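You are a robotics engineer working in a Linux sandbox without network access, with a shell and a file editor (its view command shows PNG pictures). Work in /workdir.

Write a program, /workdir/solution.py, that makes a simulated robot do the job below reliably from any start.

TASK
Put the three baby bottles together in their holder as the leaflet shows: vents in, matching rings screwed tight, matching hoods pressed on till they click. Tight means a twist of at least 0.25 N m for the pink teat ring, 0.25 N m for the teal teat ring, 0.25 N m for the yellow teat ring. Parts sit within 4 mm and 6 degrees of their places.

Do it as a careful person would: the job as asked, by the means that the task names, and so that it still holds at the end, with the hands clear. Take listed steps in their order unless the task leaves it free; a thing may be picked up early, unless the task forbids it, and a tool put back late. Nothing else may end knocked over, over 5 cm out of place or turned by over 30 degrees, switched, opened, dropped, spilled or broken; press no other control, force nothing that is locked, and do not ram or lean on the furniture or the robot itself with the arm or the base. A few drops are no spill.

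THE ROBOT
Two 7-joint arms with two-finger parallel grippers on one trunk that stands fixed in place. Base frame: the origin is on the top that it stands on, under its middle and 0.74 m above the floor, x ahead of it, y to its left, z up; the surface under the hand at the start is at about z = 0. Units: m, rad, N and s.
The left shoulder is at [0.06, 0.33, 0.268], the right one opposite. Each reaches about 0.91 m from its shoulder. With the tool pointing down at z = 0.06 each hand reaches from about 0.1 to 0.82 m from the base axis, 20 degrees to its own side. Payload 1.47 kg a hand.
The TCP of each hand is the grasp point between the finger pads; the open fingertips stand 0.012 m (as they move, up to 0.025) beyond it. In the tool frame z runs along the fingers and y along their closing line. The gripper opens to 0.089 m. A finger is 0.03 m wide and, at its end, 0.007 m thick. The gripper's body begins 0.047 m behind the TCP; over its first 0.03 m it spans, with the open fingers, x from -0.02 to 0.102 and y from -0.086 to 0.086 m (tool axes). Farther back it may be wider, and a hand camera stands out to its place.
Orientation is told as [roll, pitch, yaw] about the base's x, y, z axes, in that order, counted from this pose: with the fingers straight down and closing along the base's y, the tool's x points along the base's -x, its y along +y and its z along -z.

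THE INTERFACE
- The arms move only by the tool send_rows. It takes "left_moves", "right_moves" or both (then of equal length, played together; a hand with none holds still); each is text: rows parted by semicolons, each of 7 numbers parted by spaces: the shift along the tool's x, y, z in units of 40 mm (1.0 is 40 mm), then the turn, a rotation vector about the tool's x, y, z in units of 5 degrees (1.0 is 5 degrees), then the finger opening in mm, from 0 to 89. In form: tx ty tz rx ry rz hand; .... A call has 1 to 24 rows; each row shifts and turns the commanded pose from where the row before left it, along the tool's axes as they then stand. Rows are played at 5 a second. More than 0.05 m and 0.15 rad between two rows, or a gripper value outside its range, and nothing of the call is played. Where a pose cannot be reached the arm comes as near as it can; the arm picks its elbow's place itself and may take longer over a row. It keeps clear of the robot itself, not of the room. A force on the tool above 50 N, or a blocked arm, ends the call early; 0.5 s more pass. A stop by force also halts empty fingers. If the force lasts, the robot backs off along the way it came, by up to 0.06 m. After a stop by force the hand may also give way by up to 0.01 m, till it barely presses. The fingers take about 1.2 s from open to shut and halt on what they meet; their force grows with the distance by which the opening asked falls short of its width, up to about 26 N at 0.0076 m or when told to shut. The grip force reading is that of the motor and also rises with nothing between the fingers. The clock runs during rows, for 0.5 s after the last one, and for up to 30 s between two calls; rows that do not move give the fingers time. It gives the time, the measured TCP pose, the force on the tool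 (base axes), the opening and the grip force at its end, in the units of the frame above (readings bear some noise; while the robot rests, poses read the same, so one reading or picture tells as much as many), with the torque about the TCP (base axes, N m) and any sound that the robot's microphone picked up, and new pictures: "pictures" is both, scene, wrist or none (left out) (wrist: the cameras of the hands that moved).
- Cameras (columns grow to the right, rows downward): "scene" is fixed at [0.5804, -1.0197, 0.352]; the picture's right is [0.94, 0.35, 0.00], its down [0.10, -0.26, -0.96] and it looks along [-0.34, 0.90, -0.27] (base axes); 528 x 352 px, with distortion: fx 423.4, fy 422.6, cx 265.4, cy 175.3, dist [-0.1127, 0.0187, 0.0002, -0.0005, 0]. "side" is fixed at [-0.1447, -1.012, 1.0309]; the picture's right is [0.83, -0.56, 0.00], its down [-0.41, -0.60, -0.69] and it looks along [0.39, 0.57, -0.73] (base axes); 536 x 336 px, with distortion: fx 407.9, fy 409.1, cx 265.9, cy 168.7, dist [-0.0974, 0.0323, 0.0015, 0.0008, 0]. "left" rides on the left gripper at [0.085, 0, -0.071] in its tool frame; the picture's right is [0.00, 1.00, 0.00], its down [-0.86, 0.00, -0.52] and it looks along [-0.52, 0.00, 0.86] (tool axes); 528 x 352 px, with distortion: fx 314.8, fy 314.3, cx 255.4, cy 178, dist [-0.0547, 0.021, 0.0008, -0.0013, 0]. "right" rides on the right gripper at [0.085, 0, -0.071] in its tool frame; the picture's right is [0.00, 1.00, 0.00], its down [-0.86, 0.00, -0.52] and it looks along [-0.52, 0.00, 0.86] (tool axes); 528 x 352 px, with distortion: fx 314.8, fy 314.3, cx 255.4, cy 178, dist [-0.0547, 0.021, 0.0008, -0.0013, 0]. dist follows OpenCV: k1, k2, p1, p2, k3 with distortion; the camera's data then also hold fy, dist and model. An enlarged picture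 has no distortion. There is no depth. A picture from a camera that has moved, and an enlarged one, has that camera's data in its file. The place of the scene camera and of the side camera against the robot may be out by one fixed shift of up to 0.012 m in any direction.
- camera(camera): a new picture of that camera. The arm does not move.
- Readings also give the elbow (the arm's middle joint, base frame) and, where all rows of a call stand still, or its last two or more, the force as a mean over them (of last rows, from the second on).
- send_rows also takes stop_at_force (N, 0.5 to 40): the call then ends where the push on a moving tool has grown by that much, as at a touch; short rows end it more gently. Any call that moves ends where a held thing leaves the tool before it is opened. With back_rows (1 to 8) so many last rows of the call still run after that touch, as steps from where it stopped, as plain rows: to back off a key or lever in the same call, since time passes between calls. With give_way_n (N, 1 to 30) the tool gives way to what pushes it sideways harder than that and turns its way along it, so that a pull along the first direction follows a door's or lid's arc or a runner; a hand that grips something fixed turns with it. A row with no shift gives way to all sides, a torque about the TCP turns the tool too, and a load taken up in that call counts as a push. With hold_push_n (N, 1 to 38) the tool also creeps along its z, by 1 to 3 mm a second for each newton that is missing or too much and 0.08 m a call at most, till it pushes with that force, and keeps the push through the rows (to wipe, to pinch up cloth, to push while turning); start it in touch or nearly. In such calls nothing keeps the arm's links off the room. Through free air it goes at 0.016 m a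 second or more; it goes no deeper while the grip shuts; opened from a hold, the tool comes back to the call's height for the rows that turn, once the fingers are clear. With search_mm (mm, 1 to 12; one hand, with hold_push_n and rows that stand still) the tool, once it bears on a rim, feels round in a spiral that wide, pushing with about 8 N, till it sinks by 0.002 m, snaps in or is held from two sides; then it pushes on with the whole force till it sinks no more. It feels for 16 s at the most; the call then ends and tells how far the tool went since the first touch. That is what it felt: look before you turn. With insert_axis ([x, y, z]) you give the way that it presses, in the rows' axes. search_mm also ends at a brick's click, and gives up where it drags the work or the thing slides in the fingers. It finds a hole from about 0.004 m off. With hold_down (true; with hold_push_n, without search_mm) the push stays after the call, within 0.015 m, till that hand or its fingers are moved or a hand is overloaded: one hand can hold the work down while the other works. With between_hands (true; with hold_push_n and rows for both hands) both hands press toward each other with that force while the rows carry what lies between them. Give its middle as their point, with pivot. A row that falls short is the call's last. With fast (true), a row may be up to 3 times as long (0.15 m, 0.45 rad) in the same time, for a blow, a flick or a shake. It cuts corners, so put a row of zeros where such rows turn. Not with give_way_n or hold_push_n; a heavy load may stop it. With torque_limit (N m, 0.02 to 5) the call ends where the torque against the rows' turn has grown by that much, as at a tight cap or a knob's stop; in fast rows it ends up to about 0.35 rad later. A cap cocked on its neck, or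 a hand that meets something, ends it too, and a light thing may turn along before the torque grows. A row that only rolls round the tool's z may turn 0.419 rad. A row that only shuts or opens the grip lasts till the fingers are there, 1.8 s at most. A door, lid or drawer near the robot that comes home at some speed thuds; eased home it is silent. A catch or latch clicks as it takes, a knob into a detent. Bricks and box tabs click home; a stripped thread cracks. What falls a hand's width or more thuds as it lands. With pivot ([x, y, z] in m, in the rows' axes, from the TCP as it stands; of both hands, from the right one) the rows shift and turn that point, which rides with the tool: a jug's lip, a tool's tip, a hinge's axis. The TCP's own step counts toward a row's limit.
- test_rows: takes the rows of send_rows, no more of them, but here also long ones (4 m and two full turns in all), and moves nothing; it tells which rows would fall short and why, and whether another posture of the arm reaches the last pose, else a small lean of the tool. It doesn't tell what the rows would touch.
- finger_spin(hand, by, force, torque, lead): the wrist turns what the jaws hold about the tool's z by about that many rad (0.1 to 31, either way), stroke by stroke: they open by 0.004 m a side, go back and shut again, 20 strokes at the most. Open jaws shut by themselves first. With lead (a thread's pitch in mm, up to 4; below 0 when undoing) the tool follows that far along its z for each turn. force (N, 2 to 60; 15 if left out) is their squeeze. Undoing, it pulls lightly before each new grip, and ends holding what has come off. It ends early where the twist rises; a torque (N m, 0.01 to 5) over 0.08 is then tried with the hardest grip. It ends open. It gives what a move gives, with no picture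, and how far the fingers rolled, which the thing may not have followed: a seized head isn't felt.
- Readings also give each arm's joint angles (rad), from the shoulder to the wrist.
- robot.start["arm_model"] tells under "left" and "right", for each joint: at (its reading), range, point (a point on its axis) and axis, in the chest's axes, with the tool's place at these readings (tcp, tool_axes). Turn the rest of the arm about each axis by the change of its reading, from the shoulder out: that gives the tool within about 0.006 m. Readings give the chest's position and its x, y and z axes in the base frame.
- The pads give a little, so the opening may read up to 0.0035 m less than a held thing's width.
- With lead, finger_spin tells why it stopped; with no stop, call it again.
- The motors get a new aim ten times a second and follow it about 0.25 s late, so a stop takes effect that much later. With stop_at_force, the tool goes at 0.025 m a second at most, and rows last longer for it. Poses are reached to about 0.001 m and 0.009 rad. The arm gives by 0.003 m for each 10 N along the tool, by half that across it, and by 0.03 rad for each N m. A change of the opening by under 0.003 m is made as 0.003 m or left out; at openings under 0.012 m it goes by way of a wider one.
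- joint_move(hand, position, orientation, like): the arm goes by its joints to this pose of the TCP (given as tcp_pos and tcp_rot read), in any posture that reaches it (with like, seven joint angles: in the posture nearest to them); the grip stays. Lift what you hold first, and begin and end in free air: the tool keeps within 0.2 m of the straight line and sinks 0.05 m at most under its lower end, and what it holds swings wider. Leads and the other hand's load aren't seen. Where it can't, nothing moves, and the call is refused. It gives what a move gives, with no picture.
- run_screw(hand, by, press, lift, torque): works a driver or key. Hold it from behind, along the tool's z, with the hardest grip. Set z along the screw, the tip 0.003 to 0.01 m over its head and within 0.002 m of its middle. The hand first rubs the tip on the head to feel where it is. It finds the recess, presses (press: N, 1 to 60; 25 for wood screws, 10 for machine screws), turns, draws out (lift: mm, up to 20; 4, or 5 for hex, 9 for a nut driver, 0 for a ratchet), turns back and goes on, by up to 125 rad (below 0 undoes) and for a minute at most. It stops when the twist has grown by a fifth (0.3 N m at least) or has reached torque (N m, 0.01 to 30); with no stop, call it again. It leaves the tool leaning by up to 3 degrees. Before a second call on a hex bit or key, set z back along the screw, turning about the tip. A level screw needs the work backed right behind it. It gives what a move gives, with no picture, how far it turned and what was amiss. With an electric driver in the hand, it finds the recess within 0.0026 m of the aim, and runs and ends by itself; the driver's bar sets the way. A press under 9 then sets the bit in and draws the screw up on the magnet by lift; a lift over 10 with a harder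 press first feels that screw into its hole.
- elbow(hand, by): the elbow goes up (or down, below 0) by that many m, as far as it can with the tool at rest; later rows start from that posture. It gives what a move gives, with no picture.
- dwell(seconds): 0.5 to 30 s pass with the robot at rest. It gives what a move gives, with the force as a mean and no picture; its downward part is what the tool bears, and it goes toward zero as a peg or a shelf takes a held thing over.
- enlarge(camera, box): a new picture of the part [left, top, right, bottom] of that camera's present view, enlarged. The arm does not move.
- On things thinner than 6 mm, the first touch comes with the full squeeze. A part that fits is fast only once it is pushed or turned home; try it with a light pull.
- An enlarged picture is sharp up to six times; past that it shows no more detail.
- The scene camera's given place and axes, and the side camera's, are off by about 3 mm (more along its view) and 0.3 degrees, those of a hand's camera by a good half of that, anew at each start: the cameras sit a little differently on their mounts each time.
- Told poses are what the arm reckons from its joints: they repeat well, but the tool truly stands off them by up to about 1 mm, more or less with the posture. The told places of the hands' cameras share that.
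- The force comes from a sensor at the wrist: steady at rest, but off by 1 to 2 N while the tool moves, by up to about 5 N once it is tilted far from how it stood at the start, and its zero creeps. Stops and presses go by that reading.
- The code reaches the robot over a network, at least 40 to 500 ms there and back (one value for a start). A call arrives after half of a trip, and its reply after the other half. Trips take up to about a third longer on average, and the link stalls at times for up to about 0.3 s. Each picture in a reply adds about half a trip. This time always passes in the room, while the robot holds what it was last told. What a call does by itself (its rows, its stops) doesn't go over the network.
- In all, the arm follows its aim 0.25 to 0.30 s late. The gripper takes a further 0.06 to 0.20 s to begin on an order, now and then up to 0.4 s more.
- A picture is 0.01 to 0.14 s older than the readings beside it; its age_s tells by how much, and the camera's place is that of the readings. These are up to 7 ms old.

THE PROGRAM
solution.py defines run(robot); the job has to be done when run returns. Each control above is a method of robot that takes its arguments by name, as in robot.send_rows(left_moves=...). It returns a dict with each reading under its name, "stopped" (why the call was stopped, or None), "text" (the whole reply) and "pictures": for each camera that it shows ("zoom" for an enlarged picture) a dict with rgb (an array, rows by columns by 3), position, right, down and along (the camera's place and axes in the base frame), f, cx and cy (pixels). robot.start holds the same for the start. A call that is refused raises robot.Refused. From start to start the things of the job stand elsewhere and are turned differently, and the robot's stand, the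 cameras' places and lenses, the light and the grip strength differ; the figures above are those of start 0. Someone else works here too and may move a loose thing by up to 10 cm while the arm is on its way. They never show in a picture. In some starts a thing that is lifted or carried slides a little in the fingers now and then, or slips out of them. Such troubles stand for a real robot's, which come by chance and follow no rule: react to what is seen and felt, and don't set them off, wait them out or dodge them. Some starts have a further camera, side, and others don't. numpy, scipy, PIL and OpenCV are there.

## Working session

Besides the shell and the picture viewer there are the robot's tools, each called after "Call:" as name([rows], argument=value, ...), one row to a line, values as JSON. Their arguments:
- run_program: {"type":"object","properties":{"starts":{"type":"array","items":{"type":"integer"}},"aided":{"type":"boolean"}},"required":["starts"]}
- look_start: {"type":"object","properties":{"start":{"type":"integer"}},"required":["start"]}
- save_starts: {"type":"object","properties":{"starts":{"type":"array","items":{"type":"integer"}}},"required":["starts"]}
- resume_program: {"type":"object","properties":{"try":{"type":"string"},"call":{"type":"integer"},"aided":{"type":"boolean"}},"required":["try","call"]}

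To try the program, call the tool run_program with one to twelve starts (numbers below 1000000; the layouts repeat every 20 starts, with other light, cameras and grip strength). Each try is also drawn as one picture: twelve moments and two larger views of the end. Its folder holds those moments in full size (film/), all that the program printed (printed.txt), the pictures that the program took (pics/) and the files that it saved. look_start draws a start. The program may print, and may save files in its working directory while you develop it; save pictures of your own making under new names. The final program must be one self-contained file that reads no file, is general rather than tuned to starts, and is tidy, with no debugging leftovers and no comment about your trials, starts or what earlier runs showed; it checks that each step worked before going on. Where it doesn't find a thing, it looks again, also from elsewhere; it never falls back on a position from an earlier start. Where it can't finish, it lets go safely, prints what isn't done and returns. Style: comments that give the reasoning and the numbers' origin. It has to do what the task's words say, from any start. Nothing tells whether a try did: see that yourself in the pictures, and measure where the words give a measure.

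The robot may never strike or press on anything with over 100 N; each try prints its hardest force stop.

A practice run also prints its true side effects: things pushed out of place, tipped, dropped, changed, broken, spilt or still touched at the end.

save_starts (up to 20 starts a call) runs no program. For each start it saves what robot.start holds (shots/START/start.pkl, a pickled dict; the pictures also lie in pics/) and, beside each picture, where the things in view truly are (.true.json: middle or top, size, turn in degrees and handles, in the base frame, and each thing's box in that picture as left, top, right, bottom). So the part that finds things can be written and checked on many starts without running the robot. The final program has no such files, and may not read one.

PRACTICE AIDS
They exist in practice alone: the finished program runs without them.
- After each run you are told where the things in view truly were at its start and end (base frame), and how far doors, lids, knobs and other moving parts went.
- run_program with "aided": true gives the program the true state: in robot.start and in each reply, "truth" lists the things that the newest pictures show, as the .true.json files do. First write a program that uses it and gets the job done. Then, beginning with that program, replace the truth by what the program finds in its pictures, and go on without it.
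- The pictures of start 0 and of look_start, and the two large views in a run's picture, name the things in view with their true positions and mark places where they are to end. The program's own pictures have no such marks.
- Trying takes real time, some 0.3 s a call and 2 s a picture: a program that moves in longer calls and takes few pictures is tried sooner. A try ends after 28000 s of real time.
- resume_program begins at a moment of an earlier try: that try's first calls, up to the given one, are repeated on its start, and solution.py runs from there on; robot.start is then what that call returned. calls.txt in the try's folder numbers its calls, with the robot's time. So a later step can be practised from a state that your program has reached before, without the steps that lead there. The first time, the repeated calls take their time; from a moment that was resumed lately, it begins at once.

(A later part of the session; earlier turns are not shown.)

Call:
run_program(starts=[132,134,135,136,137,138,139,145,150,500009,731344,987651])

```text
start 132: the program ran to its end; ended at 1150 s after 731 calls; force stops 0; side effects: none; picture: runs/051_start132/film.png
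truly, at the start (base frame, m): bottle holder middle [0.235, -0.058, 0.016], turned 158.0 degrees; pink bottle middle [0.456, -0.066, 0.059], turned 9.0 degrees; vent tube middle [0.297, 0.363, 0.057], turned -122.0 degrees; teal bottle middle [0.082, 0.202, 0.059], turned 36.0 degrees; vent tube middle [0.274, 0.3, 0.015], turned -82.0 degrees; yellow bottle middle [0.184, 0.104, 0.059], turned -37.0 degrees; vent tube middle [0.449, 0.296, 0.013], turned 20.0 degrees; pink teat ring middle [0.086, -0.501, 0.031], turned -134.0 degrees; pink bottle hood middle [0.434, -0.359, 0.026], turned 112.0 degrees; teal teat ring middle [0.235, -0.375, 0.031], turned -177.0 degrees; teal bottle hood middle [0.332, -0.532, 0.026], turned 29.0 degrees; yellow teat ring middle [0.309, -0.263, 0.031], turned 108.0 degrees; yellow bottle hood middle [0.192, -0.267, 0.026], turned -140.0 degrees; leaflet middle [0.627, -0.016, 0.133], turned -86.0 degrees; vent stand middle [0.314, 0.243, 0.052], turned -95.0 degrees
truly, at the end (base frame, m): bottle holder middle [0.235, -0.058, 0.016], turned 158.0 degrees; pink bottle middle [0.316, -0.09, 0.067], turned 8.0 degrees; vent tube middle [0.236, -0.058, 0.083], turned -121.0 degrees; teal bottle middle [0.236, -0.058, 0.067], turned -39.0 degrees; vent tube middle [0.156, -0.026, 0.083], turned -40.0 degrees; yellow bottle middle [0.156, -0.026, 0.067], turned -23.0 degrees; vent tube middle [0.316, -0.09, 0.083], turned -96.0 degrees; pink teat ring middle [0.316, -0.09, 0.143], turned 159.0 degrees; pink bottle hood middle [0.316, -0.09, 0.155], turned 121.0 degrees; teal teat ring middle [0.236, -0.058, 0.143], turned 40.0 degrees; teal bottle hood middle [0.236, -0.058, 0.155], turned 74.0 degrees; yellow teat ring middle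 [0.156, -0.026, 0.143], turned -81.0 degrees; yellow bottle hood middle [0.156, -0.026, 0.155], turned -36.0 degrees
The pink teat ring is tight, at 0.42 N m.
The teal teat ring is tight, at 0.49 N m.
The yellow teat ring is tight, at 0.43 N m.
Trouble: the pink hood is not where it was.
All three bottles are put together.

start 134: the program ran to its end; ended at 1181 s after 680 calls; force stops 0; side effects: none; picture: runs/051_start134/film.png
truly, at the start (base frame, m): bottle holder middle [0.332, 0.096, 0.016], turned -89.0 degrees; pink bottle middle [0.266, 0.339, 0.059], turned -55.0 degrees; vent tube middle [0.466, 0.358, 0.013], turned 138.0 degrees; teal bottle middle [0.236, 0.484, 0.059], turned 162.0 degrees; vent tube middle [0.431, 0.517, 0.013], turned 91.0 degrees; yellow bottle middle [0.483, 0.221, 0.059], turned -149.0 degrees; vent tube middle [0.229, 0.132, 0.013], turned -128.0 degrees; pink teat ring middle [0.261, -0.321, 0.031], turned -140.0 degrees; pink bottle hood middle [0.29, -0.088, 0.026], turned -83.0 degrees; teal teat ring middle [0.093, -0.187, 0.031], turned -40.0 degrees; teal bottle hood middle [0.435, -0.333, 0.026], turned -72.0 degrees; yellow teat ring middle [0.261, -0.19, 0.031], turned -3.0 degrees; yellow bottle hood middle [0.456, 0.023, 0.026], turned 145.0 degrees; vent stand middle [0.382, 0.394, 0.052], turned -89.0 degrees; leaflet middle [0.674, 0.131, 0.133], turned -87.0 degrees
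truly, at the end (base frame, m): bottle holder middle [0.332, 0.096, 0.016], turned -89.0 degrees; pink bottle middle [0.331, 0.181, 0.067], turned -85.0 degrees; vent tube middle [0.333, 0.097, 0.083], turned -127.0 degrees; teal bottle middle [0.333, 0.096, 0.067], turned 71.0 degrees; vent tube middle [0.334, 0.009, 0.083], turned -94.0 degrees; yellow bottle middle [0.334, 0.009, 0.067], turned -6.0 degrees; vent tube middle [0.332, 0.181, 0.083], turned -109.0 degrees; pink teat ring middle [0.331, 0.181, 0.143], turned -27.0 degrees; pink bottle hood middle [0.331, 0.181, 0.155], turned -54.0 degrees; teal teat ring middle [0.333, 0.096, 0.143], turned 27.0 degrees; teal bottle hood middle [0.333, 0.096, 0.155], turned -14.0 degrees; yellow teat ring middle [0.334, 0.009, 0.143], turned 162.0 degrees; yellow bottle hood middle [0.334, 0.009, 0.155], turned 132.0 degrees
Trouble: the left arm was stopped: stopped (left hand): the held thing left the tool; the commanded pose is now the measured one.
Trouble: the yellow bottle has slipped out.
The pink teat ring is tight, at 0.41 N m.
The teal teat ring is tight, at 0.40 N m.
Trouble: the yellow teat ring is not where it was.
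The yellow teat ring is tight, at 0.46 N m.
All three bottles are put together.

start 135: the program ran to its end; ended at 1051 s after 671 calls; force stops 0; side effects: none; picture: runs/051_start135/film.png
truly, at the start (base frame, m): bottle holder middle [0.134, -0.037, 0.016], turned 84.0 degrees; pink bottle middle [0.205, 0.344, 0.059], turned 56.0 degrees; vent tube middle [0.341, 0.333, 0.013], turned -38.0 degrees; teal bottle middle [0.139, 0.225, 0.059], turned 168.0 degrees; vent tube middle [0.358, -0.008, 0.013], turned -36.0 degrees; yellow bottle middle [0.273, -0.077, 0.059], turned 96.0 degrees; vent tube middle [0.284, -0.156, 0.013], turned 94.0 degrees; pink teat ring middle [0.279, -0.559, 0.031], turned 25.0 degrees; pink bottle hood middle [0.175, -0.578, 0.026], turned -39.0 degrees; teal teat ring middle [0.22, -0.291, 0.031], turned -162.0 degrees; teal bottle hood middle [0.477, -0.512, 0.026], turned 115.0 degrees; yellow teat ring middle [0.168, -0.469, 0.031], turned -148.0 degrees; yellow bottle hood middle [0.349, -0.377, 0.026], turned 173.0 degrees; leaflet middle [0.563, -0.094, 0.133], turned -85.0 degrees; vent stand middle [0.349, 0.185, 0.052], turned -100.0 degrees
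truly, at the end (base frame, m): bottle holder middle [0.135, -0.037, 0.016], turned 84.0 degrees; pink bottle middle [0.126, -0.122, 0.067], turned 26.0 degrees; teal bottle middle [0.135, -0.036, 0.067], turned -102.0 degrees; yellow bottle middle [0.144, 0.05, 0.067], turned 51.0 degrees; vent tube middle [0.126, -0.122, 0.083], turned -96.0 degrees; pink teat ring middle [0.126, -0.122, 0.143], turned -59.0 degrees; pink bottle hood middle [0.126, -0.122, 0.155], turned 97.0 degrees; teal teat ring middle [0.135, -0.036, 0.143], turned 40.0 degrees; teal bottle hood middle [0.135, -0.036, 0.155], turned -140.0 degrees; yellow teat ring middle [0.144, 0.05, 0.143], turned 159.0 degrees; yellow bottle hood middle [0.144, 0.05, 0.155], turned -97.0 degrees
Trouble: the pink teat ring is not where it was.
The pink teat ring is tight, at 0.39 N m.
The teal teat ring is tight, at 0.41 N m.
The yellow teat ring is tight, at 0.38 N m.
All three bottles are put together.

start 136: the program ran to its end; ended at 1214 s after 671 calls; force stops 0; side effects: none; picture: runs/051_start136/film.png
truly, at the start (base frame, m): bottle holder middle [0.29, -0.171, 0.016], turned 96.0 degrees; pink bottle middle [0.18, -0.022, 0.059], turned 94.0 degrees; vent tube middle [0.121, 0.153, 0.013], turned -128.0 degrees; teal bottle middle [0.153, 0.092, 0.059], turned 112.0 degrees; vent tube middle [0.526, 0.135, 0.013], turned 105.0 degrees; yellow bottle middle [0.458, -0.11, 0.059], turned 107.0 degrees; vent tube middle [0.271, 0.325, 0.013], turned -177.0 degrees; pink teat ring middle [0.465, -0.444, 0.031], turned 84.0 degrees; pink bottle hood middle [0.42, -0.339, 0.026], turned 15.0 degrees; teal teat ring middle [0.275, -0.411, 0.031], turned 130.0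 degrees; teal bottle hood middle [0.456, -0.235, 0.026], turned -33.0 degrees; yellow teat ring middle [0.538, -0.568, 0.031], turned 119.0 degrees; yellow bottle hood middle [0.378, -0.565, 0.026], turned 88.0 degrees; vent stand middle [0.397, 0.134, 0.052], turned -91.0 degrees; leaflet middle [0.635, -0.199, 0.133], turned -96.0 degrees
truly, at the end (base frame, m): bottle holder middle [0.291, -0.17, 0.016], turned 96.0 degrees; pink bottle middle [0.301, -0.256, 0.067], turned 138.0 degrees; vent tube middle [0.292, -0.17, 0.083], turned -45.0 degrees; teal bottle middle [0.292, -0.171, 0.067], turned 112.0 degrees; vent tube middle [0.283, -0.085, 0.083], turned -177.0 degrees; yellow bottle middle [0.283, -0.085, 0.067], turned 92.0 degrees; vent tube middle [0.301, -0.256, 0.083], turned -43.0 degrees; pink teat ring middle [0.301, -0.256, 0.143], turned -60.0 degrees; pink bottle hood middle [0.301, -0.256, 0.155], turned 75.0 degrees; teal teat ring middle [0.292, -0.171, 0.143], turned 10.0 degrees; teal bottle hood middle [0.292, -0.171, 0.155], turned 12.0 degrees; yellow teat ring middle [0.283, -0.085, 0.143], turned 8.0 degrees; yellow bottle hood middle [0.283, -0.085, 0.155], turned 175.0 degrees
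Trouble: the pink bottle does not go down.
Trouble: the blue vent has slipped out.
The pink teat ring is tight, at 0.55 N m.
The teal teat ring is tight, at 0.37 N m.
The yellow teat ring is tight, at 0.43 N m.
All three bottles are put together.

start 137: the program ran to its end; ended at 1150 s after 656 calls; force stops 0; side effects: none; picture: runs/051_start137/film.png
truly, at the start (base frame, m): bottle holder middle [0.341, -0.014, 0.016], turned 99.0 degrees; pink bottle middle [0.267, 0.331, 0.059], turned 38.0 degrees; vent tube middle [0.118, 0.453, 0.013], turned -143.0 degrees; teal bottle middle [0.178, 0.419, 0.059], turned -90.0 degrees; vent tube middle [0.396, 0.489, 0.013], turned -40.0 degrees; yellow bottle middle [0.209, 0.13, 0.059], turned -133.0 degrees; vent tube middle [0.462, -0.024, 0.013], turned 88.0 degrees; pink teat ring middle [0.329, -0.328, 0.031], turned -129.0 degrees; pink bottle hood middle [0.169, 0.01, 0.026], turned -26.0 degrees; teal teat ring middle [0.303, -0.216, 0.031], turned -5.0 degrees; teal bottle hood middle [0.373, -0.467, 0.026], turned -68.0 degrees; yellow teat ring middle [0.437, -0.209, 0.031], turned 143.0 degrees; yellow bottle hood middle [0.49, 0.052, 0.026], turned 153.0 degrees; vent stand middle [0.415, 0.3, 0.052], turned -90.0 degrees; leaflet middle [0.658, 0.014, 0.133], turned -92.0 degrees
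truly, at the end (base frame, m): bottle holder middle [0.341, -0.014, 0.016], turned 99.0 degrees; pink bottle middle [0.355, -0.1, 0.067], turned -22.0 degrees; vent tube middle [0.33, 0.071, 0.083], turned -136.0 degrees; teal bottle middle [0.342, -0.014, 0.067], turned 179.0 degrees; vent tube middle [0.342, -0.014, 0.083], turned 96.0 degrees; yellow bottle middle [0.329, 0.07, 0.067], turned -134.0 degrees; vent tube middle [0.355, -0.099, 0.083], turned -68.0 degrees; pink teat ring middle [0.355, -0.1, 0.143], turned -46.0 degrees; pink bottle hood middle [0.355, -0.1, 0.155], turned -14.0 degrees; teal teat ring middle [0.342, -0.014, 0.143], turned 178.0 degrees; teal bottle hood middle [0.342, -0.014, 0.155], turned 16.0 degrees; yellow teat ring middle [0.329, 0.07, 0.143], turned -45.0 degrees; yellow bottle hood middle [0.329, 0.07, 0.155], turned 139.0 degrees
Trouble: the pink teat ring is not where it was.
The pink teat ring is tight, at 0.46 N m.
The teal teat ring is tight, at 0.41 N m.
The yellow teat ring is tight, at 0.45 N m.
All three bottles are put together.

start 138: the program ran to its end; ended at 1002 s after 594 calls; force stops 0; side effects: none; picture: runs/051_start138/film.png
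truly, at the start (base frame, m): bottle holder middle [0.209, -0.065, 0.016], turned 55.0 degrees; pink bottle middle [0.268, 0.286, 0.059], turned -79.0 degrees; vent tube middle [0.417, 0.085, 0.013], turned -97.0 degrees; teal bottle middle [0.22, 0.406, 0.059], turned 146.0 degrees; vent tube middle [0.511, 0.004, 0.013], turned -58.0 degrees; yellow bottle middle [0.437, 0.439, 0.059], turned 41.0 degrees; vent tube middle [0.283, 0.171, 0.013], turned -128.0 degrees; pink teat ring middle [0.308, -0.317, 0.031], turned -17.0 degrees; pink bottle hood middle [0.196, -0.264, 0.026], turned 136.0 degrees; teal teat ring middle [0.404, -0.142, 0.031], turned 167.0 degrees; teal bottle hood middle [0.474, -0.482, 0.026], turned 83.0 degrees; yellow teat ring middle [0.578, -0.283, 0.031], turned -56.0 degrees; yellow bottle hood middle [0.446, -0.271, 0.026], turned -6.0 degrees; vent stand middle [0.415, 0.25, 0.052], turned -90.0 degrees; leaflet middle [0.669, 0.016, 0.133], turned -92.0 degrees
truly, at the end (base frame, m): bottle holder middle [0.209, -0.065, 0.016], turned 55.0 degrees; pink bottle middle [0.161, -0.135, 0.067], turned -48.0 degrees; vent tube middle [0.21, -0.065, 0.083], turned -1.0 degrees; teal bottle middle [0.21, -0.065, 0.067], turned 26.0 degrees; vent tube middle [0.26, 0.006, 0.083], turned -158.0 degrees; yellow bottle middle [0.26, 0.006, 0.067], turned -49.0 degrees; vent tube middle [0.161, -0.135, 0.083], turned -85.0 degrees; pink teat ring middle [0.161, -0.135, 0.143], turned 65.0 degrees; pink bottle hood middle [0.161, -0.135, 0.155], turned -165.0 degrees; teal teat ring middle [0.21, -0.065, 0.143], turned -51.0 degrees; teal bottle hood middle [0.21, -0.065, 0.155], turned 157.0 degrees; yellow teat ring middle [0.26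, 0.006, 0.143], turned 161.0 degrees; yellow bottle hood middle [0.26, 0.006, 0.155], turned 41.0 degrees
The pink teat ring is tight, at 0.46 N m.
The teal teat ring is tight, at 0.42 N m.
The yellow teat ring is tight, at 0.45 N m.
All three bottles are put together.

start 139: the program ran to its end; ended at 1199 s after 749 calls; force stops 0; side effects: none; picture: runs/051_start139/film.png
truly, at the start (base frame, m): bottle holder middle [0.321, -0.133, 0.016], turned -88.0 degrees; pink bottle middle [0.327, 0.181, 0.059], turned -150.0 degrees; vent tube middle [0.44, 0.298, 0.013], turned -92.0 degrees; teal bottle middle [0.241, 0.276, 0.059], turned 103.0 degrees; vent tube middle [0.287, 0.062, 0.013], turned -29.0 degrees; yellow bottle middle [0.465, -0.065, 0.059], turned -100.0 degrees; vent tube middle [0.174, 0.059, 0.013], turned 123.0 degrees; pink teat ring middle [0.417, -0.466, 0.031], turned 175.0 degrees; pink bottle hood middle [0.211, -0.339, 0.026], turned 110.0 degrees; teal teat ring middle [0.402, -0.329, 0.031], turned 105.0 degrees; teal bottle hood middle [0.272, -0.459, 0.026], turned -50.0 degrees; yellow teat ring middle [0.18, -0.188, 0.031], turned 59.0 degrees; yellow bottle hood middle [0.497, -0.279, 0.026], turned 150.0 degrees; vent stand middle [0.444, 0.176, 0.052], turned -82.0 degrees; leaflet middle [0.669, -0.201, 0.133], turned -92.0 degrees
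truly, at the end (base frame, m): bottle holder middle [0.321, -0.133, 0.016], turned -88.0 degrees; pink bottle middle [0.32, -0.047, 0.067], turned 180.0 degrees; vent tube middle [0.324, -0.219, 0.083], turned -47.0 degrees; teal bottle middle [0.322, -0.133, 0.067], turned 58.0 degrees; vent tube middle [0.322, -0.132, 0.083], turned -100.0 degrees; yellow bottle middle [0.325, -0.219, 0.067], turned -115.0 degrees; vent tube middle [0.32, -0.046, 0.083], turned -90.0 degrees; pink teat ring middle [0.32, -0.047, 0.143], turned 46.0 degrees; pink bottle hood middle [0.32, -0.047, 0.155], turned 155.0 degrees; teal teat ring middle [0.322, -0.133, 0.143], turned -40.0 degrees; teal bottle hood middle [0.322, -0.133, 0.155], turned 40.0 degrees; yellow teat ring middle [0.325, -0.219, 0.143], turned -129.0 degrees; yellow bottle hood middle [0.325, -0.219, 0.155], turned -150.0 degrees
The pink teat ring is tight, at 0.50 N m.
The teal teat ring is tight, at 0.38 N m.
Trouble: the yellow teat ring is not where it was.
The yellow teat ring is tight, at 0.49 N m.
All three bottles are put together.

start 145: the program ran to its end; ended at 1142 s after 653 calls; force stops 0; side effects: none; picture: runs/051_start145/film.png
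truly, at the start (base frame, m): bottle holder middle [0.243, -0.146, 0.016], turned -89.0 degrees; pink bottle middle [0.126, -0.07, 0.059], turned -7.0 degrees; vent tube middle [0.394, -0.057, 0.013], turned -34.0 degrees; teal bottle middle [0.329, 0.35, 0.059], turned 161.0 degrees; vent tube middle [0.214, 0.166, 0.013], turned -11.0 degrees; yellow bottle middle [0.031, 0.109, 0.059], turned -173.0 degrees; vent tube middle [0.475, -0.025, 0.013], turned -5.0 degrees; pink teat ring middle [0.088, -0.431, 0.031], turned -138.0 degrees; pink bottle hood middle [0.261, -0.458, 0.026], turned -81.0 degrees; teal teat ring middle [0.438, -0.315, 0.031], turned -55.0 degrees; teal bottle hood middle [0.354, -0.571, 0.026], turned 59.0 degrees; yellow teat ring middle [0.427, -0.42, 0.031], turned -108.0 degrees; yellow bottle hood middle [0.127, -0.208, 0.026], turned -135.0 degrees; vent stand middle [0.376, 0.108, 0.052], turned -93.0 degrees; leaflet middle [0.625, -0.078, 0.133], turned -85.0 degrees
truly, at the end (base frame, m): bottle holder middle [0.244, -0.146, 0.016], turned -89.0 degrees; pink bottle middle [0.242, -0.06, 0.067], turned 23.0 degrees; vent tube middle [0.245, -0.147, 0.083], turned -95.0 degrees; teal bottle middle [0.244, -0.146, 0.067], turned 85.0 degrees; vent tube middle [0.243, -0.06, 0.083], turned -109.0 degrees; yellow bottle middle [0.246, -0.232, 0.067], turned -8.0 degrees; vent tube middle [0.246, -0.233, 0.083], turned -163.0 degrees; pink teat ring middle [0.242, -0.06, 0.143], turned 156.0 degrees; pink bottle hood middle [0.242, -0.06, 0.155], turned 8.0 degrees; teal teat ring middle [0.244, -0.146, 0.143], turned 162.0 degrees; teal bottle hood middle [0.244, -0.146, 0.155], turned 148.0 degrees; yellow teat ring middle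 [0.246, -0.232, 0.143], turned 125.0 degrees; yellow bottle hood middle [0.246, -0.232, 0.155], turned -132.0 degrees
The pink teat ring is tight, at 0.49 N m.
The teal teat ring is tight, at 0.40 N m.
The yellow teat ring is tight, at 0.45 N m.
All three bottles are put together.

start 150: the program ran to its end; ended at 1282 s after 729 calls; force stops 0; side effects: none; picture: runs/051_start150/film.png
truly, at the start (base frame, m): bottle holder middle [0.307, -0.135, 0.016], turned -92.0 degrees; pink bottle middle [0.161, 0.149, 0.059], turned 28.0 degrees; vent tube middle [0.299, 0.055, 0.013], turned -174.0 degrees; teal bottle middle [0.283, 0.306, 0.059], turned 6.0 degrees; vent tube middle [0.488, -0.034, 0.013], turned -80.0 degrees; yellow bottle middle [0.168, -0.188, 0.059], turned -180.0 degrees; vent tube middle [0.383, 0.012, 0.013], turned 92.0 degrees; pink teat ring middle [0.142, -0.437, 0.031], turned 159.0 degrees; pink bottle hood middle [0.368, -0.367, 0.026], turned 136.0 degrees; teal teat ring middle [0.567, -0.503, 0.031], turned 75.0 degrees; teal bottle hood middle [0.253, -0.481, 0.026], turned -127.0 degrees; yellow teat ring middle [0.433, -0.226, 0.031], turned 36.0 degrees; yellow bottle hood middle [0.193, -0.267, 0.026], turned -79.0 degrees; vent stand middle [0.416, 0.142, 0.052], turned -92.0 degrees; leaflet middle [0.672, -0.111, 0.133], turned -86.0 degrees
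truly, at the end (base frame, m): bottle holder middle [0.307, -0.135, 0.016], turned -92.0 degrees; pink bottle middle [0.311, -0.048, 0.067], turned 6.0 degrees; vent tube middle [0.311, -0.048, 0.083], turned -5.0 degrees; teal bottle middle [0.308, -0.135, 0.067], turned 112.0 degrees; vent tube middle [0.308, -0.135, 0.083], turned -68.0 degrees; yellow bottle middle [0.304, -0.22, 0.067], turned -179.0 degrees; vent tube middle [0.304, -0.22, 0.083], turned -68.0 degrees; pink teat ring middle [0.311, -0.048, 0.143], turned 76.0 degrees; pink bottle hood middle [0.311, -0.048, 0.155], turned -172.0 degrees; teal teat ring middle [0.308, -0.135, 0.143], turned -52.0 degrees; teal bottle hood middle [0.308, -0.135, 0.155], turned -43.0 degrees; yellow teat ring middle [0.304, -0.22, 0.143], turned -151.0 degrees; yellow bottle hood middle [0.304, -0.22, 0.155], turned 115.0 degrees
Trouble: the right arm was stopped: stopped (right hand): the held thing left the tool; the commanded pose is now the measured one.
Trouble: the pink bottle has slipped out.
Trouble: the blue vent has slipped out.
The pink teat ring is tight, at 0.43 N m.
The teal teat ring is tight, at 0.37 N m.
The yellow teat ring is tight, at 0.46 N m.
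All three bottles are put together.

start 500009: the program ran to its end; ended at 1101 s after 668 calls; force stops 0; side effects: none; picture: runs/051_start500009/film.png
truly, at the start (base frame, m): bottle holder middle [0.333, -0.123, 0.016], turned -86.0 degrees; pink bottle middle [0.301, 0.117, 0.059], turned 90.0 degrees; vent tube middle [0.37, 0.318, 0.013], turned -114.0 degrees; teal bottle middle [0.178, 0.277, 0.059], turned -131.0 degrees; vent tube middle [0.199, -0.066, 0.013], turned 49.0 degrees; yellow bottle middle [0.23, 0.03, 0.059], turned -165.0 degrees; vent tube middle [0.398, 0.237, 0.015], turned 93.0 degrees; pink teat ring middle [0.168, -0.412, 0.031], turned 92.0 degrees; pink bottle hood middle [0.195, -0.514, 0.026], turned 102.0 degrees; teal teat ring middle [0.219, -0.264, 0.031], turned 9.0 degrees; teal bottle hood middle [0.401, -0.485, 0.026], turned 118.0 degrees; yellow teat ring middle [0.429, -0.381, 0.031], turned -29.0 degrees; yellow bottle hood middle [0.451, -0.089, 0.026], turned 171.0 degrees; vent stand middle [0.437, 0.146, 0.052], turned -87.0 degrees; leaflet middle [0.692, -0.137, 0.133], turned -89.0 degrees
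truly, at the end (base frame, m): bottle holder middle [0.334, -0.123, 0.016], turned -87.0 degrees; pink bottle middle [0.329, -0.037, 0.067], turned 73.0 degrees; vent tube middle [0.329, -0.037, 0.083], turned -85.0 degrees; teal bottle middle [0.334, -0.123, 0.067], turned -160.0 degrees; vent tube middle [0.34, -0.21, 0.083], turned -70.0 degrees; yellow bottle middle [0.339, -0.21, 0.067], turned -162.0 degrees; vent tube middle [0.334, -0.123, 0.083], turned 132.0 degrees; pink teat ring middle [0.329, -0.037, 0.143], turned -139.0 degrees; pink bottle hood middle [0.329, -0.037, 0.155], turned -153.0 degrees; teal teat ring middle [0.334, -0.123, 0.143], turned -134.0 degrees; teal bottle hood middle [0.334, -0.123, 0.155], turned -151.0 degrees; yellow teat ring middle [0.339, -0.21, 0.143], turned 115.0 degrees; yellow bottle hood middle [0.339, -0.21, 0.155], turned 156.0 degrees
Trouble: the teal bottle is a little off.
Trouble: the right arm was stopped: stopped (right hand): the held thing left the tool; the commanded pose is now the measured one.
Trouble: the pink teat ring has slipped out.
The teal teat ring is tight, at 0.43 N m.
The yellow teat ring is tight, at 0.39 N m.
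The pink teat ring is tight, at 0.37 N m.
All three bottles are put together.

start 731344: the program ran to its end; ended at 989 s after 613 calls; force stops 0; side effects: none; picture: runs/051_start731344/film.png
truly, at the start (base frame, m): bottle holder middle [0.241, -0.053, 0.016], turned 166.0 degrees; pink bottle middle [0.128, 0.127, 0.059], turned 69.0 degrees; vent tube middle [0.47, 0.169, 0.015], turned 85.0 degrees; teal bottle middle [0.313, 0.174, 0.059], turned -22.0 degrees; vent tube middle [0.339, 0.357, 0.013], turned 27.0 degrees; yellow bottle middle [0.271, 0.088, 0.059], turned -82.0 degrees; vent tube middle [0.433, -0.084, 0.013], turned 127.0 degrees; pink teat ring middle [0.361, -0.501, 0.031], turned -38.0 degrees; pink bottle hood middle [0.356, -0.378, 0.026], turned 3.0 degrees; teal teat ring middle [0.489, -0.179, 0.031], turned 131.0 degrees; teal bottle hood middle [0.392, -0.268, 0.026], turned 37.0 degrees; yellow teat ring middle [0.189, -0.513, 0.031], turned 14.0 degrees; yellow bottle hood middle [0.27, -0.262, 0.026], turned -44.0 degrees; vent stand middle [0.457, 0.164, 0.052], turned -91.0 degrees; leaflet middle [0.688, -0.113, 0.133], turned -90.0 degrees
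truly, at the end (base frame, m): bottle holder middle [0.241, -0.053, 0.016], turned 166.0 degrees; pink bottle middle [0.325, -0.073, 0.067], turned 69.0 degrees; vent tube middle [0.157, -0.034, 0.083], turned -120.0 degrees; teal bottle middle [0.241, -0.054, 0.067], turned -23.0 degrees; vent tube middle [0.241, -0.053, 0.083], turned -47.0 degrees; yellow bottle middle [0.158, -0.034, 0.067], turned -97.0 degrees; vent tube middle [0.325, -0.072, 0.083], turned -89.0 degrees; pink teat ring middle [0.325, -0.073, 0.143], turned -150.0 degrees; pink bottle hood middle [0.325, -0.073, 0.155], turned 47.0 degrees; teal teat ring middle [0.241, -0.054, 0.143], turned -75.0 degrees; teal bottle hood middle [0.241, -0.054, 0.155], turned 38.0 degrees; yellow teat ring middle [0.158, -0.034, 0.143], turned -83.0 degrees; yellow bottle hood middle [0.158, -0.034, 0.155], turned -58.0 degrees
The pink teat ring is tight, at 0.43 N m.
The teal teat ring is tight, at 0.72 N m.
The yellow teat ring is tight, at 0.40 N m.
All three bottles are put together.

start 987651: the program ran to its end; ended at 1205 s after 665 calls; force stops 0; side effects: none; picture: runs/051_start987651/film.png
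truly, at the start (base frame, m): bottle holder middle [0.244, 0.009, 0.016], turned -22.0 degrees; pink bottle middle [0.288, 0.204, 0.059], turned 102.0 degrees; vent tube middle [0.473, 0.396, 0.013], turned -102.0 degrees; teal bottle middle [0.19, 0.385, 0.059], turned -153.0 degrees; vent tube middle [0.452, 0.194, 0.015], turned 112.0 degrees; yellow bottle middle [0.428, -0.014, 0.059], turned -178.0 degrees; vent tube middle [0.205, 0.267, 0.013], turned -29.0 degrees; pink teat ring middle [0.456, -0.452, 0.031], turned 113.0 degrees; pink bottle hood middle [0.392, -0.235, 0.026], turned -83.0 degrees; teal teat ring middle [0.249, -0.216, 0.031], turned -143.0 degrees; teal bottle hood middle [0.264, -0.334, 0.026], turned -142.0 degrees; yellow teat ring middle [0.517, -0.332, 0.031], turned -154.0 degrees; yellow bottle hood middle [0.361, -0.383, 0.026], turned -89.0 degrees; vent stand middle [0.415, 0.25, 0.052], turned -90.0 degrees; leaflet middle [0.659, 0.066, 0.133], turned -94.0 degrees
truly, at the end (base frame, m): bottle holder middle [0.244, 0.01, 0.016], turned -22.0 degrees; pink bottle middle [0.165, 0.041, 0.067], turned 72.0 degrees; teal bottle middle [0.245, 0.009, 0.067], turned 131.0 degrees; vent tube middle [0.245, 0.009, 0.083], turned -138.0 degrees; yellow bottle middle [0.325, -0.023, 0.067], turned 168.0 degrees; vent tube middle [0.165, 0.04, 0.083], turned -153.0 degrees; pink teat ring middle [0.165, 0.041, 0.143], turned 45.0 degrees; pink bottle hood middle [0.165, 0.041, 0.155], turned -83.0 degrees; teal teat ring middle [0.245, 0.009, 0.143], turned -19.0 degrees; teal bottle hood middle [0.245, 0.009, 0.155], turned 114.0 degrees; yellow teat ring middle [0.325, -0.023, 0.143], turned 48.0 degrees; yellow bottle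 hood middle [0.325, -0.023, 0.155], turned -71.0 degrees
The pink teat ring is tight, at 0.48 N m.
Trouble: the teal teat ring is not where it was.
The teal teat ring is tight, at 0.39 N m.
The yellow teat ring is tight, at 0.48 N m.
All three bottles are put together.
```

```bash
cd /workdir; cmp solution.py /tmp/sol_050.py && echo same; wc solution.py; ls runs | tail -30; ls runs/051_start135 runs/051_start135/film; ls runs/051_start135/pics | head -80; cat tools/cat.py
```

```text
same
  2210  15599 120635 solution.py
049_start118
049_start119
049_start124
049_start125
049_start130
049_start143
050_start120
050_start121
050_start122
050_start123
050_start126
050_start127
050_start128
050_start129
050_start131
050_start133
050_start144
050_start164
051_start132
051_start134
051_start135
051_start136
051_start137
051_start138
051_start139
051_start145
051_start150
051_start500009
051_start731344
051_start987651
runs/051_start135:
calls.txt
film
film.png
pics
printed.txt
solution.py

runs/051_start135/film:
00_0s.png
01_43s.png
02_96s.png
03_139s.png
04_195s.png
05_272s.png
06_337s.png
07_469s.png
08_649s.png
09_850s.png
10_943s.png
11_1051s.png
000_left.json
000_left.png
000_right.json
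000_right.png
000_scene.json
000_scene.png
000_side.json
000_side.png
004_left.json
004_left.png
006_left.json
006_left.png
009_left.json
009_left.png
011_left.json
011_left.png
014_left.json
014_left.png
019_right.json
019_right.png
021_right.json
021_right.png
024_right.json
024_right.png
026_right.json
026_right.png
029_right.json
029_right.png
037_left.json
037_left.png
039_left.json
039_left.png
048_left.json
048_left.png
050_left.json
050_left.png
071_left.json
071_left.png
076_left.json
076_left.png
078_left.json
078_left.png
089_left.json
089_left.png
091_left.json
091_left.png
098_left.json
098_left.png
102_left.json
102_left.png
104_left.json
104_left.png
113_left.json
113_left.png
115_left.json
115_left.png
133_left.json
133_left.png
137_left.json
137_left.png
139_left.json
139_left.png
151_left.json
151_left.png
153_left.json
153_left.png
160_left.json
160_left.png
165_left.json
165_left.png
167_left.json
167_left.png
178_left.json
178_left.png
180_left.json
180_left.png
187_left.json
187_left.png
191_left.json
191_left.png
import cv2,sys,numpy as np
# cat.py out ncol scale files...
out,nc,sc=sys.argv[1],int(sys.argv[2]),float(sys.argv[3])
ims=[cv2.imread(f) for f in sys.argv[4:]]
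ims=[cv2.resize(i,None,fx=sc,fy=sc,interpolation=cv2.INTER_CUBIC if sc>1 else cv2.INTER_AREA) for i in ims]
H=max(i.shape[0] for i in ims);W=max(i.shape[1] for i in ims)
ims=[np.pad(i,((0,H-i.shape[0]),(0,W-i.shape[1]),(0,0))) for i in ims]
while len(ims)%nc: ims.append(np.zeros_like(ims[0]))
cv2.imwrite(out,np.vstack([np.hstack(ims[i:i+nc]) for i in range(0,len(ims),nc)]))
```

```bash
cd /workdir; echo ---135; cat runs/051_start135/printed.txt | head -80; echo ---987651; cat runs/051_start987651/printed.txt | head -80; ls runs/051_start987651/film
```

```text
---135
Trouble: the pink teat ring is not where it was.
The pink teat ring is tight, at 0.39 N m.
The teal teat ring is tight, at 0.41 N m.
The yellow teat ring is tight, at 0.38 N m.
All three bottles are put together.
---987651
The pink teat ring is tight, at 0.48 N m.
Trouble: the teal teat ring is not where it was.
The teal teat ring is tight, at 0.39 N m.
The yellow teat ring is tight, at 0.48 N m.
All three bottles are put together.
00_0s.png
01_43s.png
02_111s.png
03_159s.png
04_225s.png
05_280s.png
06_389s.png
07_489s.png
08_677s.png
09_938s.png
10_1040s.png
11_1205s.png
```

```bash
cd /workdir; cut -c1-110 runs/051_start135/calls.txt | sed -n 95,260p | awk 'NR%4==0'; ls runs/051_start135/pics/*.png | xargs -n1 basename | tr '\n' ' '; echo; ls runs/051_start987651/pics/*.png | xargs -n1 basename | tr '\n' ' '; python3 tools/cat.py /tmp/o135.png 2 1 runs/051_start135/film/05* runs/051_start135/film/06* runs/051_start135/film/07* runs/051_start135/film/11*;  python3 tools/cat.py /tmp/o987.png 2 1 runs/051_start987651/film/05* runs/051_start987651/film/06* runs/051_start987651/film/07* runs/051_start987651/film/11*
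```

```text
98 169.1 s send_rows
102 173.3 s send_rows
106 177.8 s send_rows
110 182.3 s send_rows
114 188.3 s joint_move
118 190.7 s camera
122 198.2 s send_rows
126 205.5 s joint_move
130 207.4 s camera
134 215.4 s send_rows
138 219.9 s joint_move
142 223.7 s send_rows
146 229.6 s send_rows
150 235.7 s joint_move
154 238.9 s send_rows
158 245.7 s send_rows
162 250.4 s send_rows
166 254.9 s send_rows
170 260.1 s send_rows
174 267.7 s send_rows
178 270.5 s send_rows
182 275.9 s send_rows
186 280.6 s send_rows
190 282.8 s send_rows
194 291.4 s joint_move
198 296.7 s send_rows
202 298.6 s send_rows
206 307.0 s send_rows
210 313.9 s send_rows
214 319.5 s send_rows
218 325.8 s joint_move
222 334.0 s joint_move
226 340.8 s joint_move
230 348.9 s joint_move
234 357.0 s joint_move
238 363.5 s joint_move
242 381.6 s send_rows
246 387.1 s send_rows
250 392.8 s send_rows
254 398.7 s camera
258 402.9 s send_rows
000_left.png 000_right.png 000_scene.png 000_side.png 004_left.png 006_left.png 009_left.png 011_left.png 014_left.png 019_right.png 021_right.png 024_right.png 026_right.png 029_right.png 037_left.png 039_left.png 048_left.png 050_left.png 071_left.png 076_left.png 078_left.png 089_left.png 091_left.png 098_left.png 102_left.png 104_left.png 113_left.png 115_left.png 133_left.png 137_left.png 139_left.png 151_left.png 153_left.png 160_left.png 165_left.png 167_left.png 178_left.png 180_left.png 187_left.png 191_left.png 193_left.png 202_left.png 204_left.png 211_left.png 215_left.png 217_left.png 228_left.png 230_left.png 237_left.png 243_right.png 246_right.png 250_right.png 252_right.png 254_right.png 256_right.png 259_right.png 263_left.png 265_left.png 268_left.png 270_left.png 272_left.png 279_right.png 281_right.png 289_right.png 291_right.png 303_right.png 320_right.png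 322_right.png 327_left.png 329_left.png 384_right.png 386_right.png 393_right.png 395_right.png 406_right.png 414_left.png 416_left.png 421_right.png 423_right.png 477_right.png 479_right.png 487_right.png 489_right.png 502_right.png 509_left.png 511_left.png 516_right.png 518_right.png 573_right.png 575_right.png 583_right.png 585_right.png 591_right.png 595_right.png 597_right.png 616_right.png 618_right.png 625_right.png 627_right.png 633_right.png 637_right.png 639_right.png 658_right.png 660_right.png 667_right.png 669_right.png 675_right.png 679_right.png 681_right.png 701_right.png 703_right.png 705_right.png 707_right.png 709_right.png 713_left.png 715_left.png 717_left.png 719_left.png 721_left.png 
000_left.png 000_right.png 000_scene.png 000_side.png 004_right.png 006_right.png 009_right.png 012_right.png 014_right.png 020_left.png 022_left.png 025_left.png 028_left.png 030_left.png 036_right.png 043_left.png 045_left.png 053_left.png 056_left.png 063_left.png 068_left.png 070_left.png 078_left.png 081_left.png 087_left.png 092_left.png 094_left.png 102_left.png 104_left.png 111_left.png 117_left.png 119_left.png 130_left.png 132_left.png 139_left.png 145_left.png 147_left.png 160_left.png 163_left.png 169_left.png 174_left.png 176_left.png 184_left.png 186_left.png 192_left.png 199_right.png 201_right.png 212_right.png 214_right.png 221_right.png 226_right.png 228_right.png 236_right.png 238_right.png 250_right.png 258_left.png 260_left.png 265_right.png 267_right.png 324_left.png 326_left.png 332_left.png 334_left.png 336_left.png 338_left.png 340_left.png 345_right.png 347_right.png 349_right.png 351_right.png 353_right.png 361_left.png 363_left.png 370_left.png 372_left.png 386_left.png 396_left.png 399_left.png 404_right.png 406_right.png 460_right.png 462_right.png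 470_right.png 472_right.png 485_right.png 496_right.png 498_right.png 503_left.png 505_left.png 561_left.png 563_left.png 570_left.png 572_left.png 579_left.png 583_left.png 585_left.png 604_left.png 606_left.png 615_left.png 617_left.png 623_left.png 627_left.png 629_left.png 652_right.png 654_right.png 662_right.png 664_right.png 670_right.png 674_right.png 676_right.png 694_right.png 697_right.png 699_right.png 701_right.png 703_right.png 707_left.png 709_left.png 711_left.png 713_left.png 715_left.png 
```

View /tmp/o135.png

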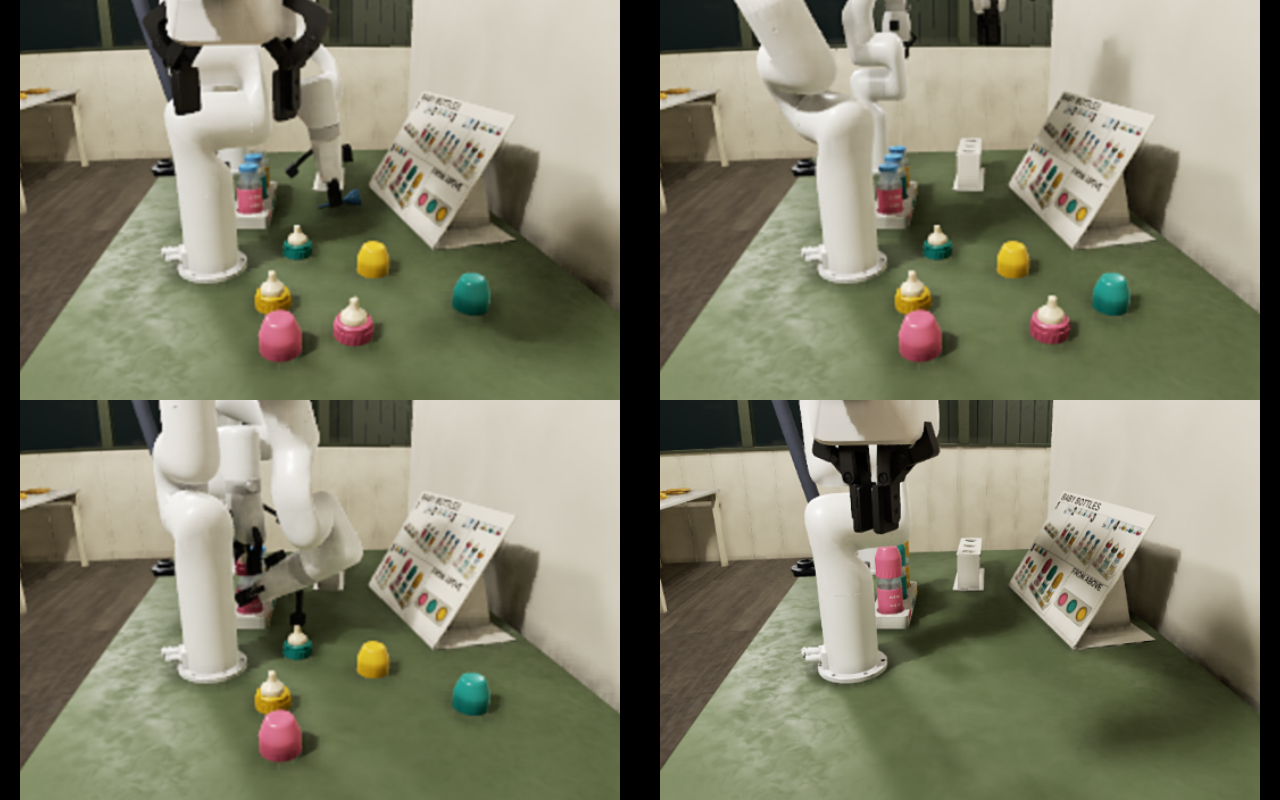

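View /tmp/o987.png

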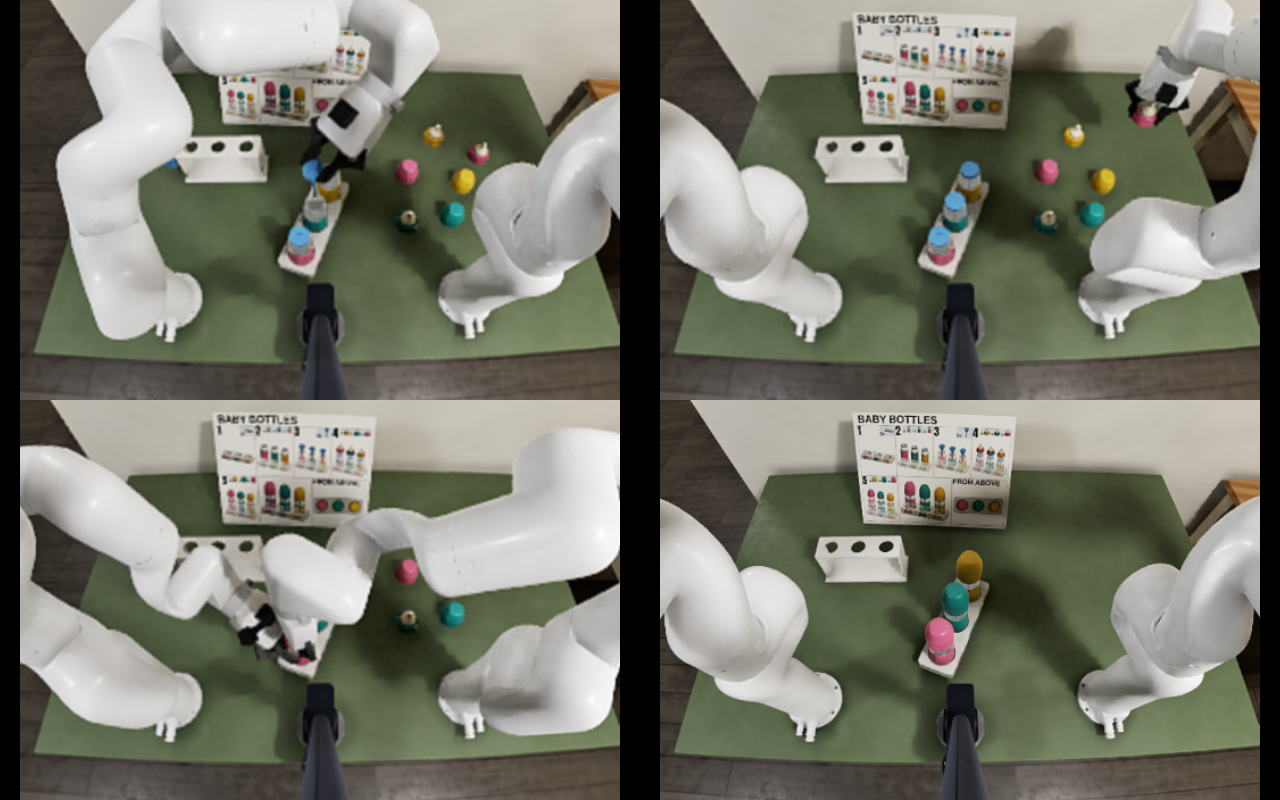

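```bash
cd /workdir; p=runs/051_start135/pics; python3 tools/cat.py /tmp/o135b.png 3 0.85 $p/228_left.png $p/230_left.png $p/237_left.png $p/320_right.png $p/322_right.png $p/327_left.png $p/329_left.png $p/421_right.png $p/516_right.png; grep -n -i -E "trial|start [0-9]|earlier run|debug|open\(|pickle|imwrite|truth" solution.py | head
```

```text
(no output)
```

View /tmp/o135b.png

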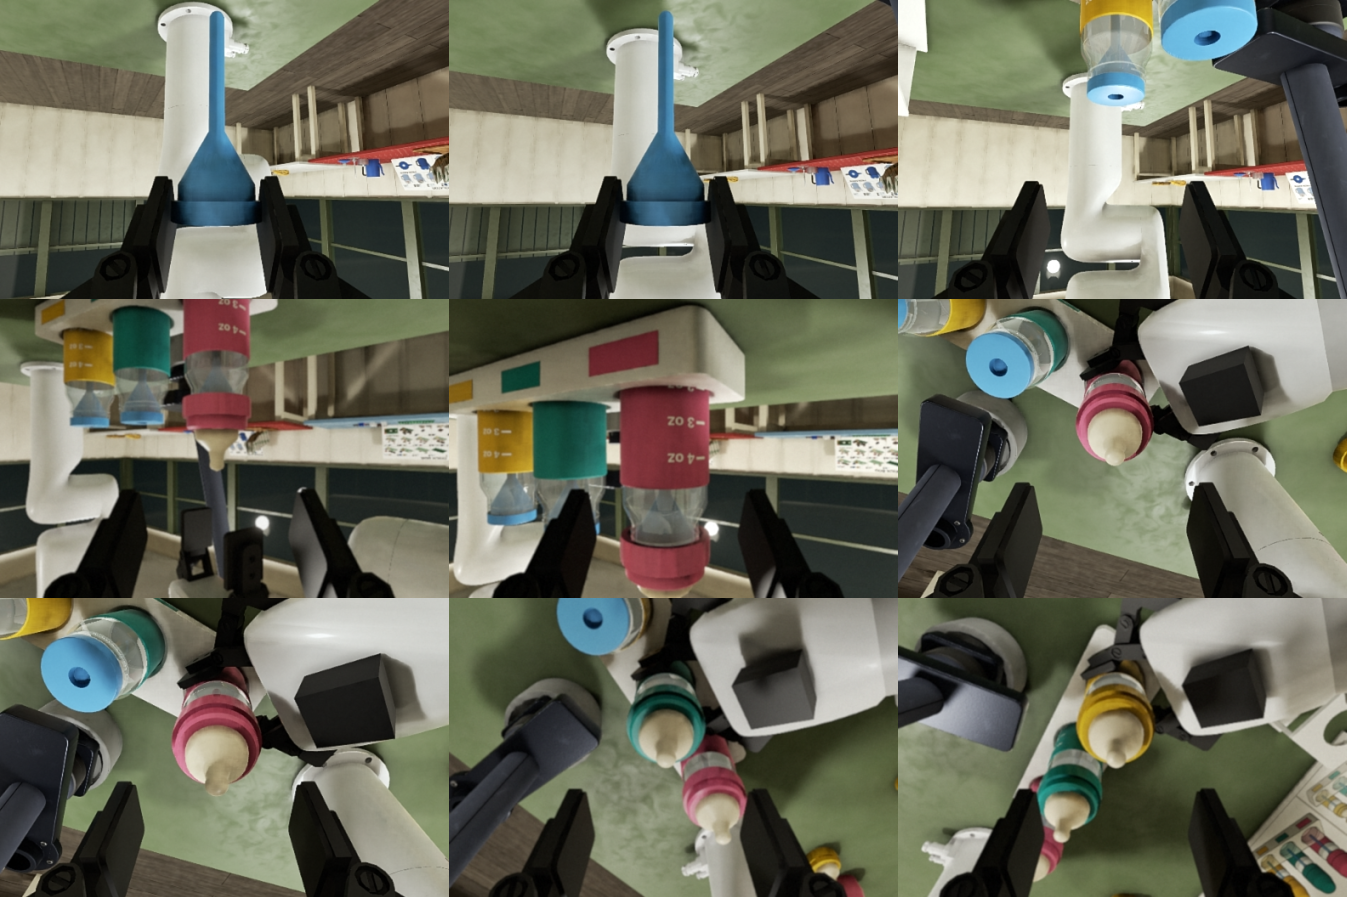

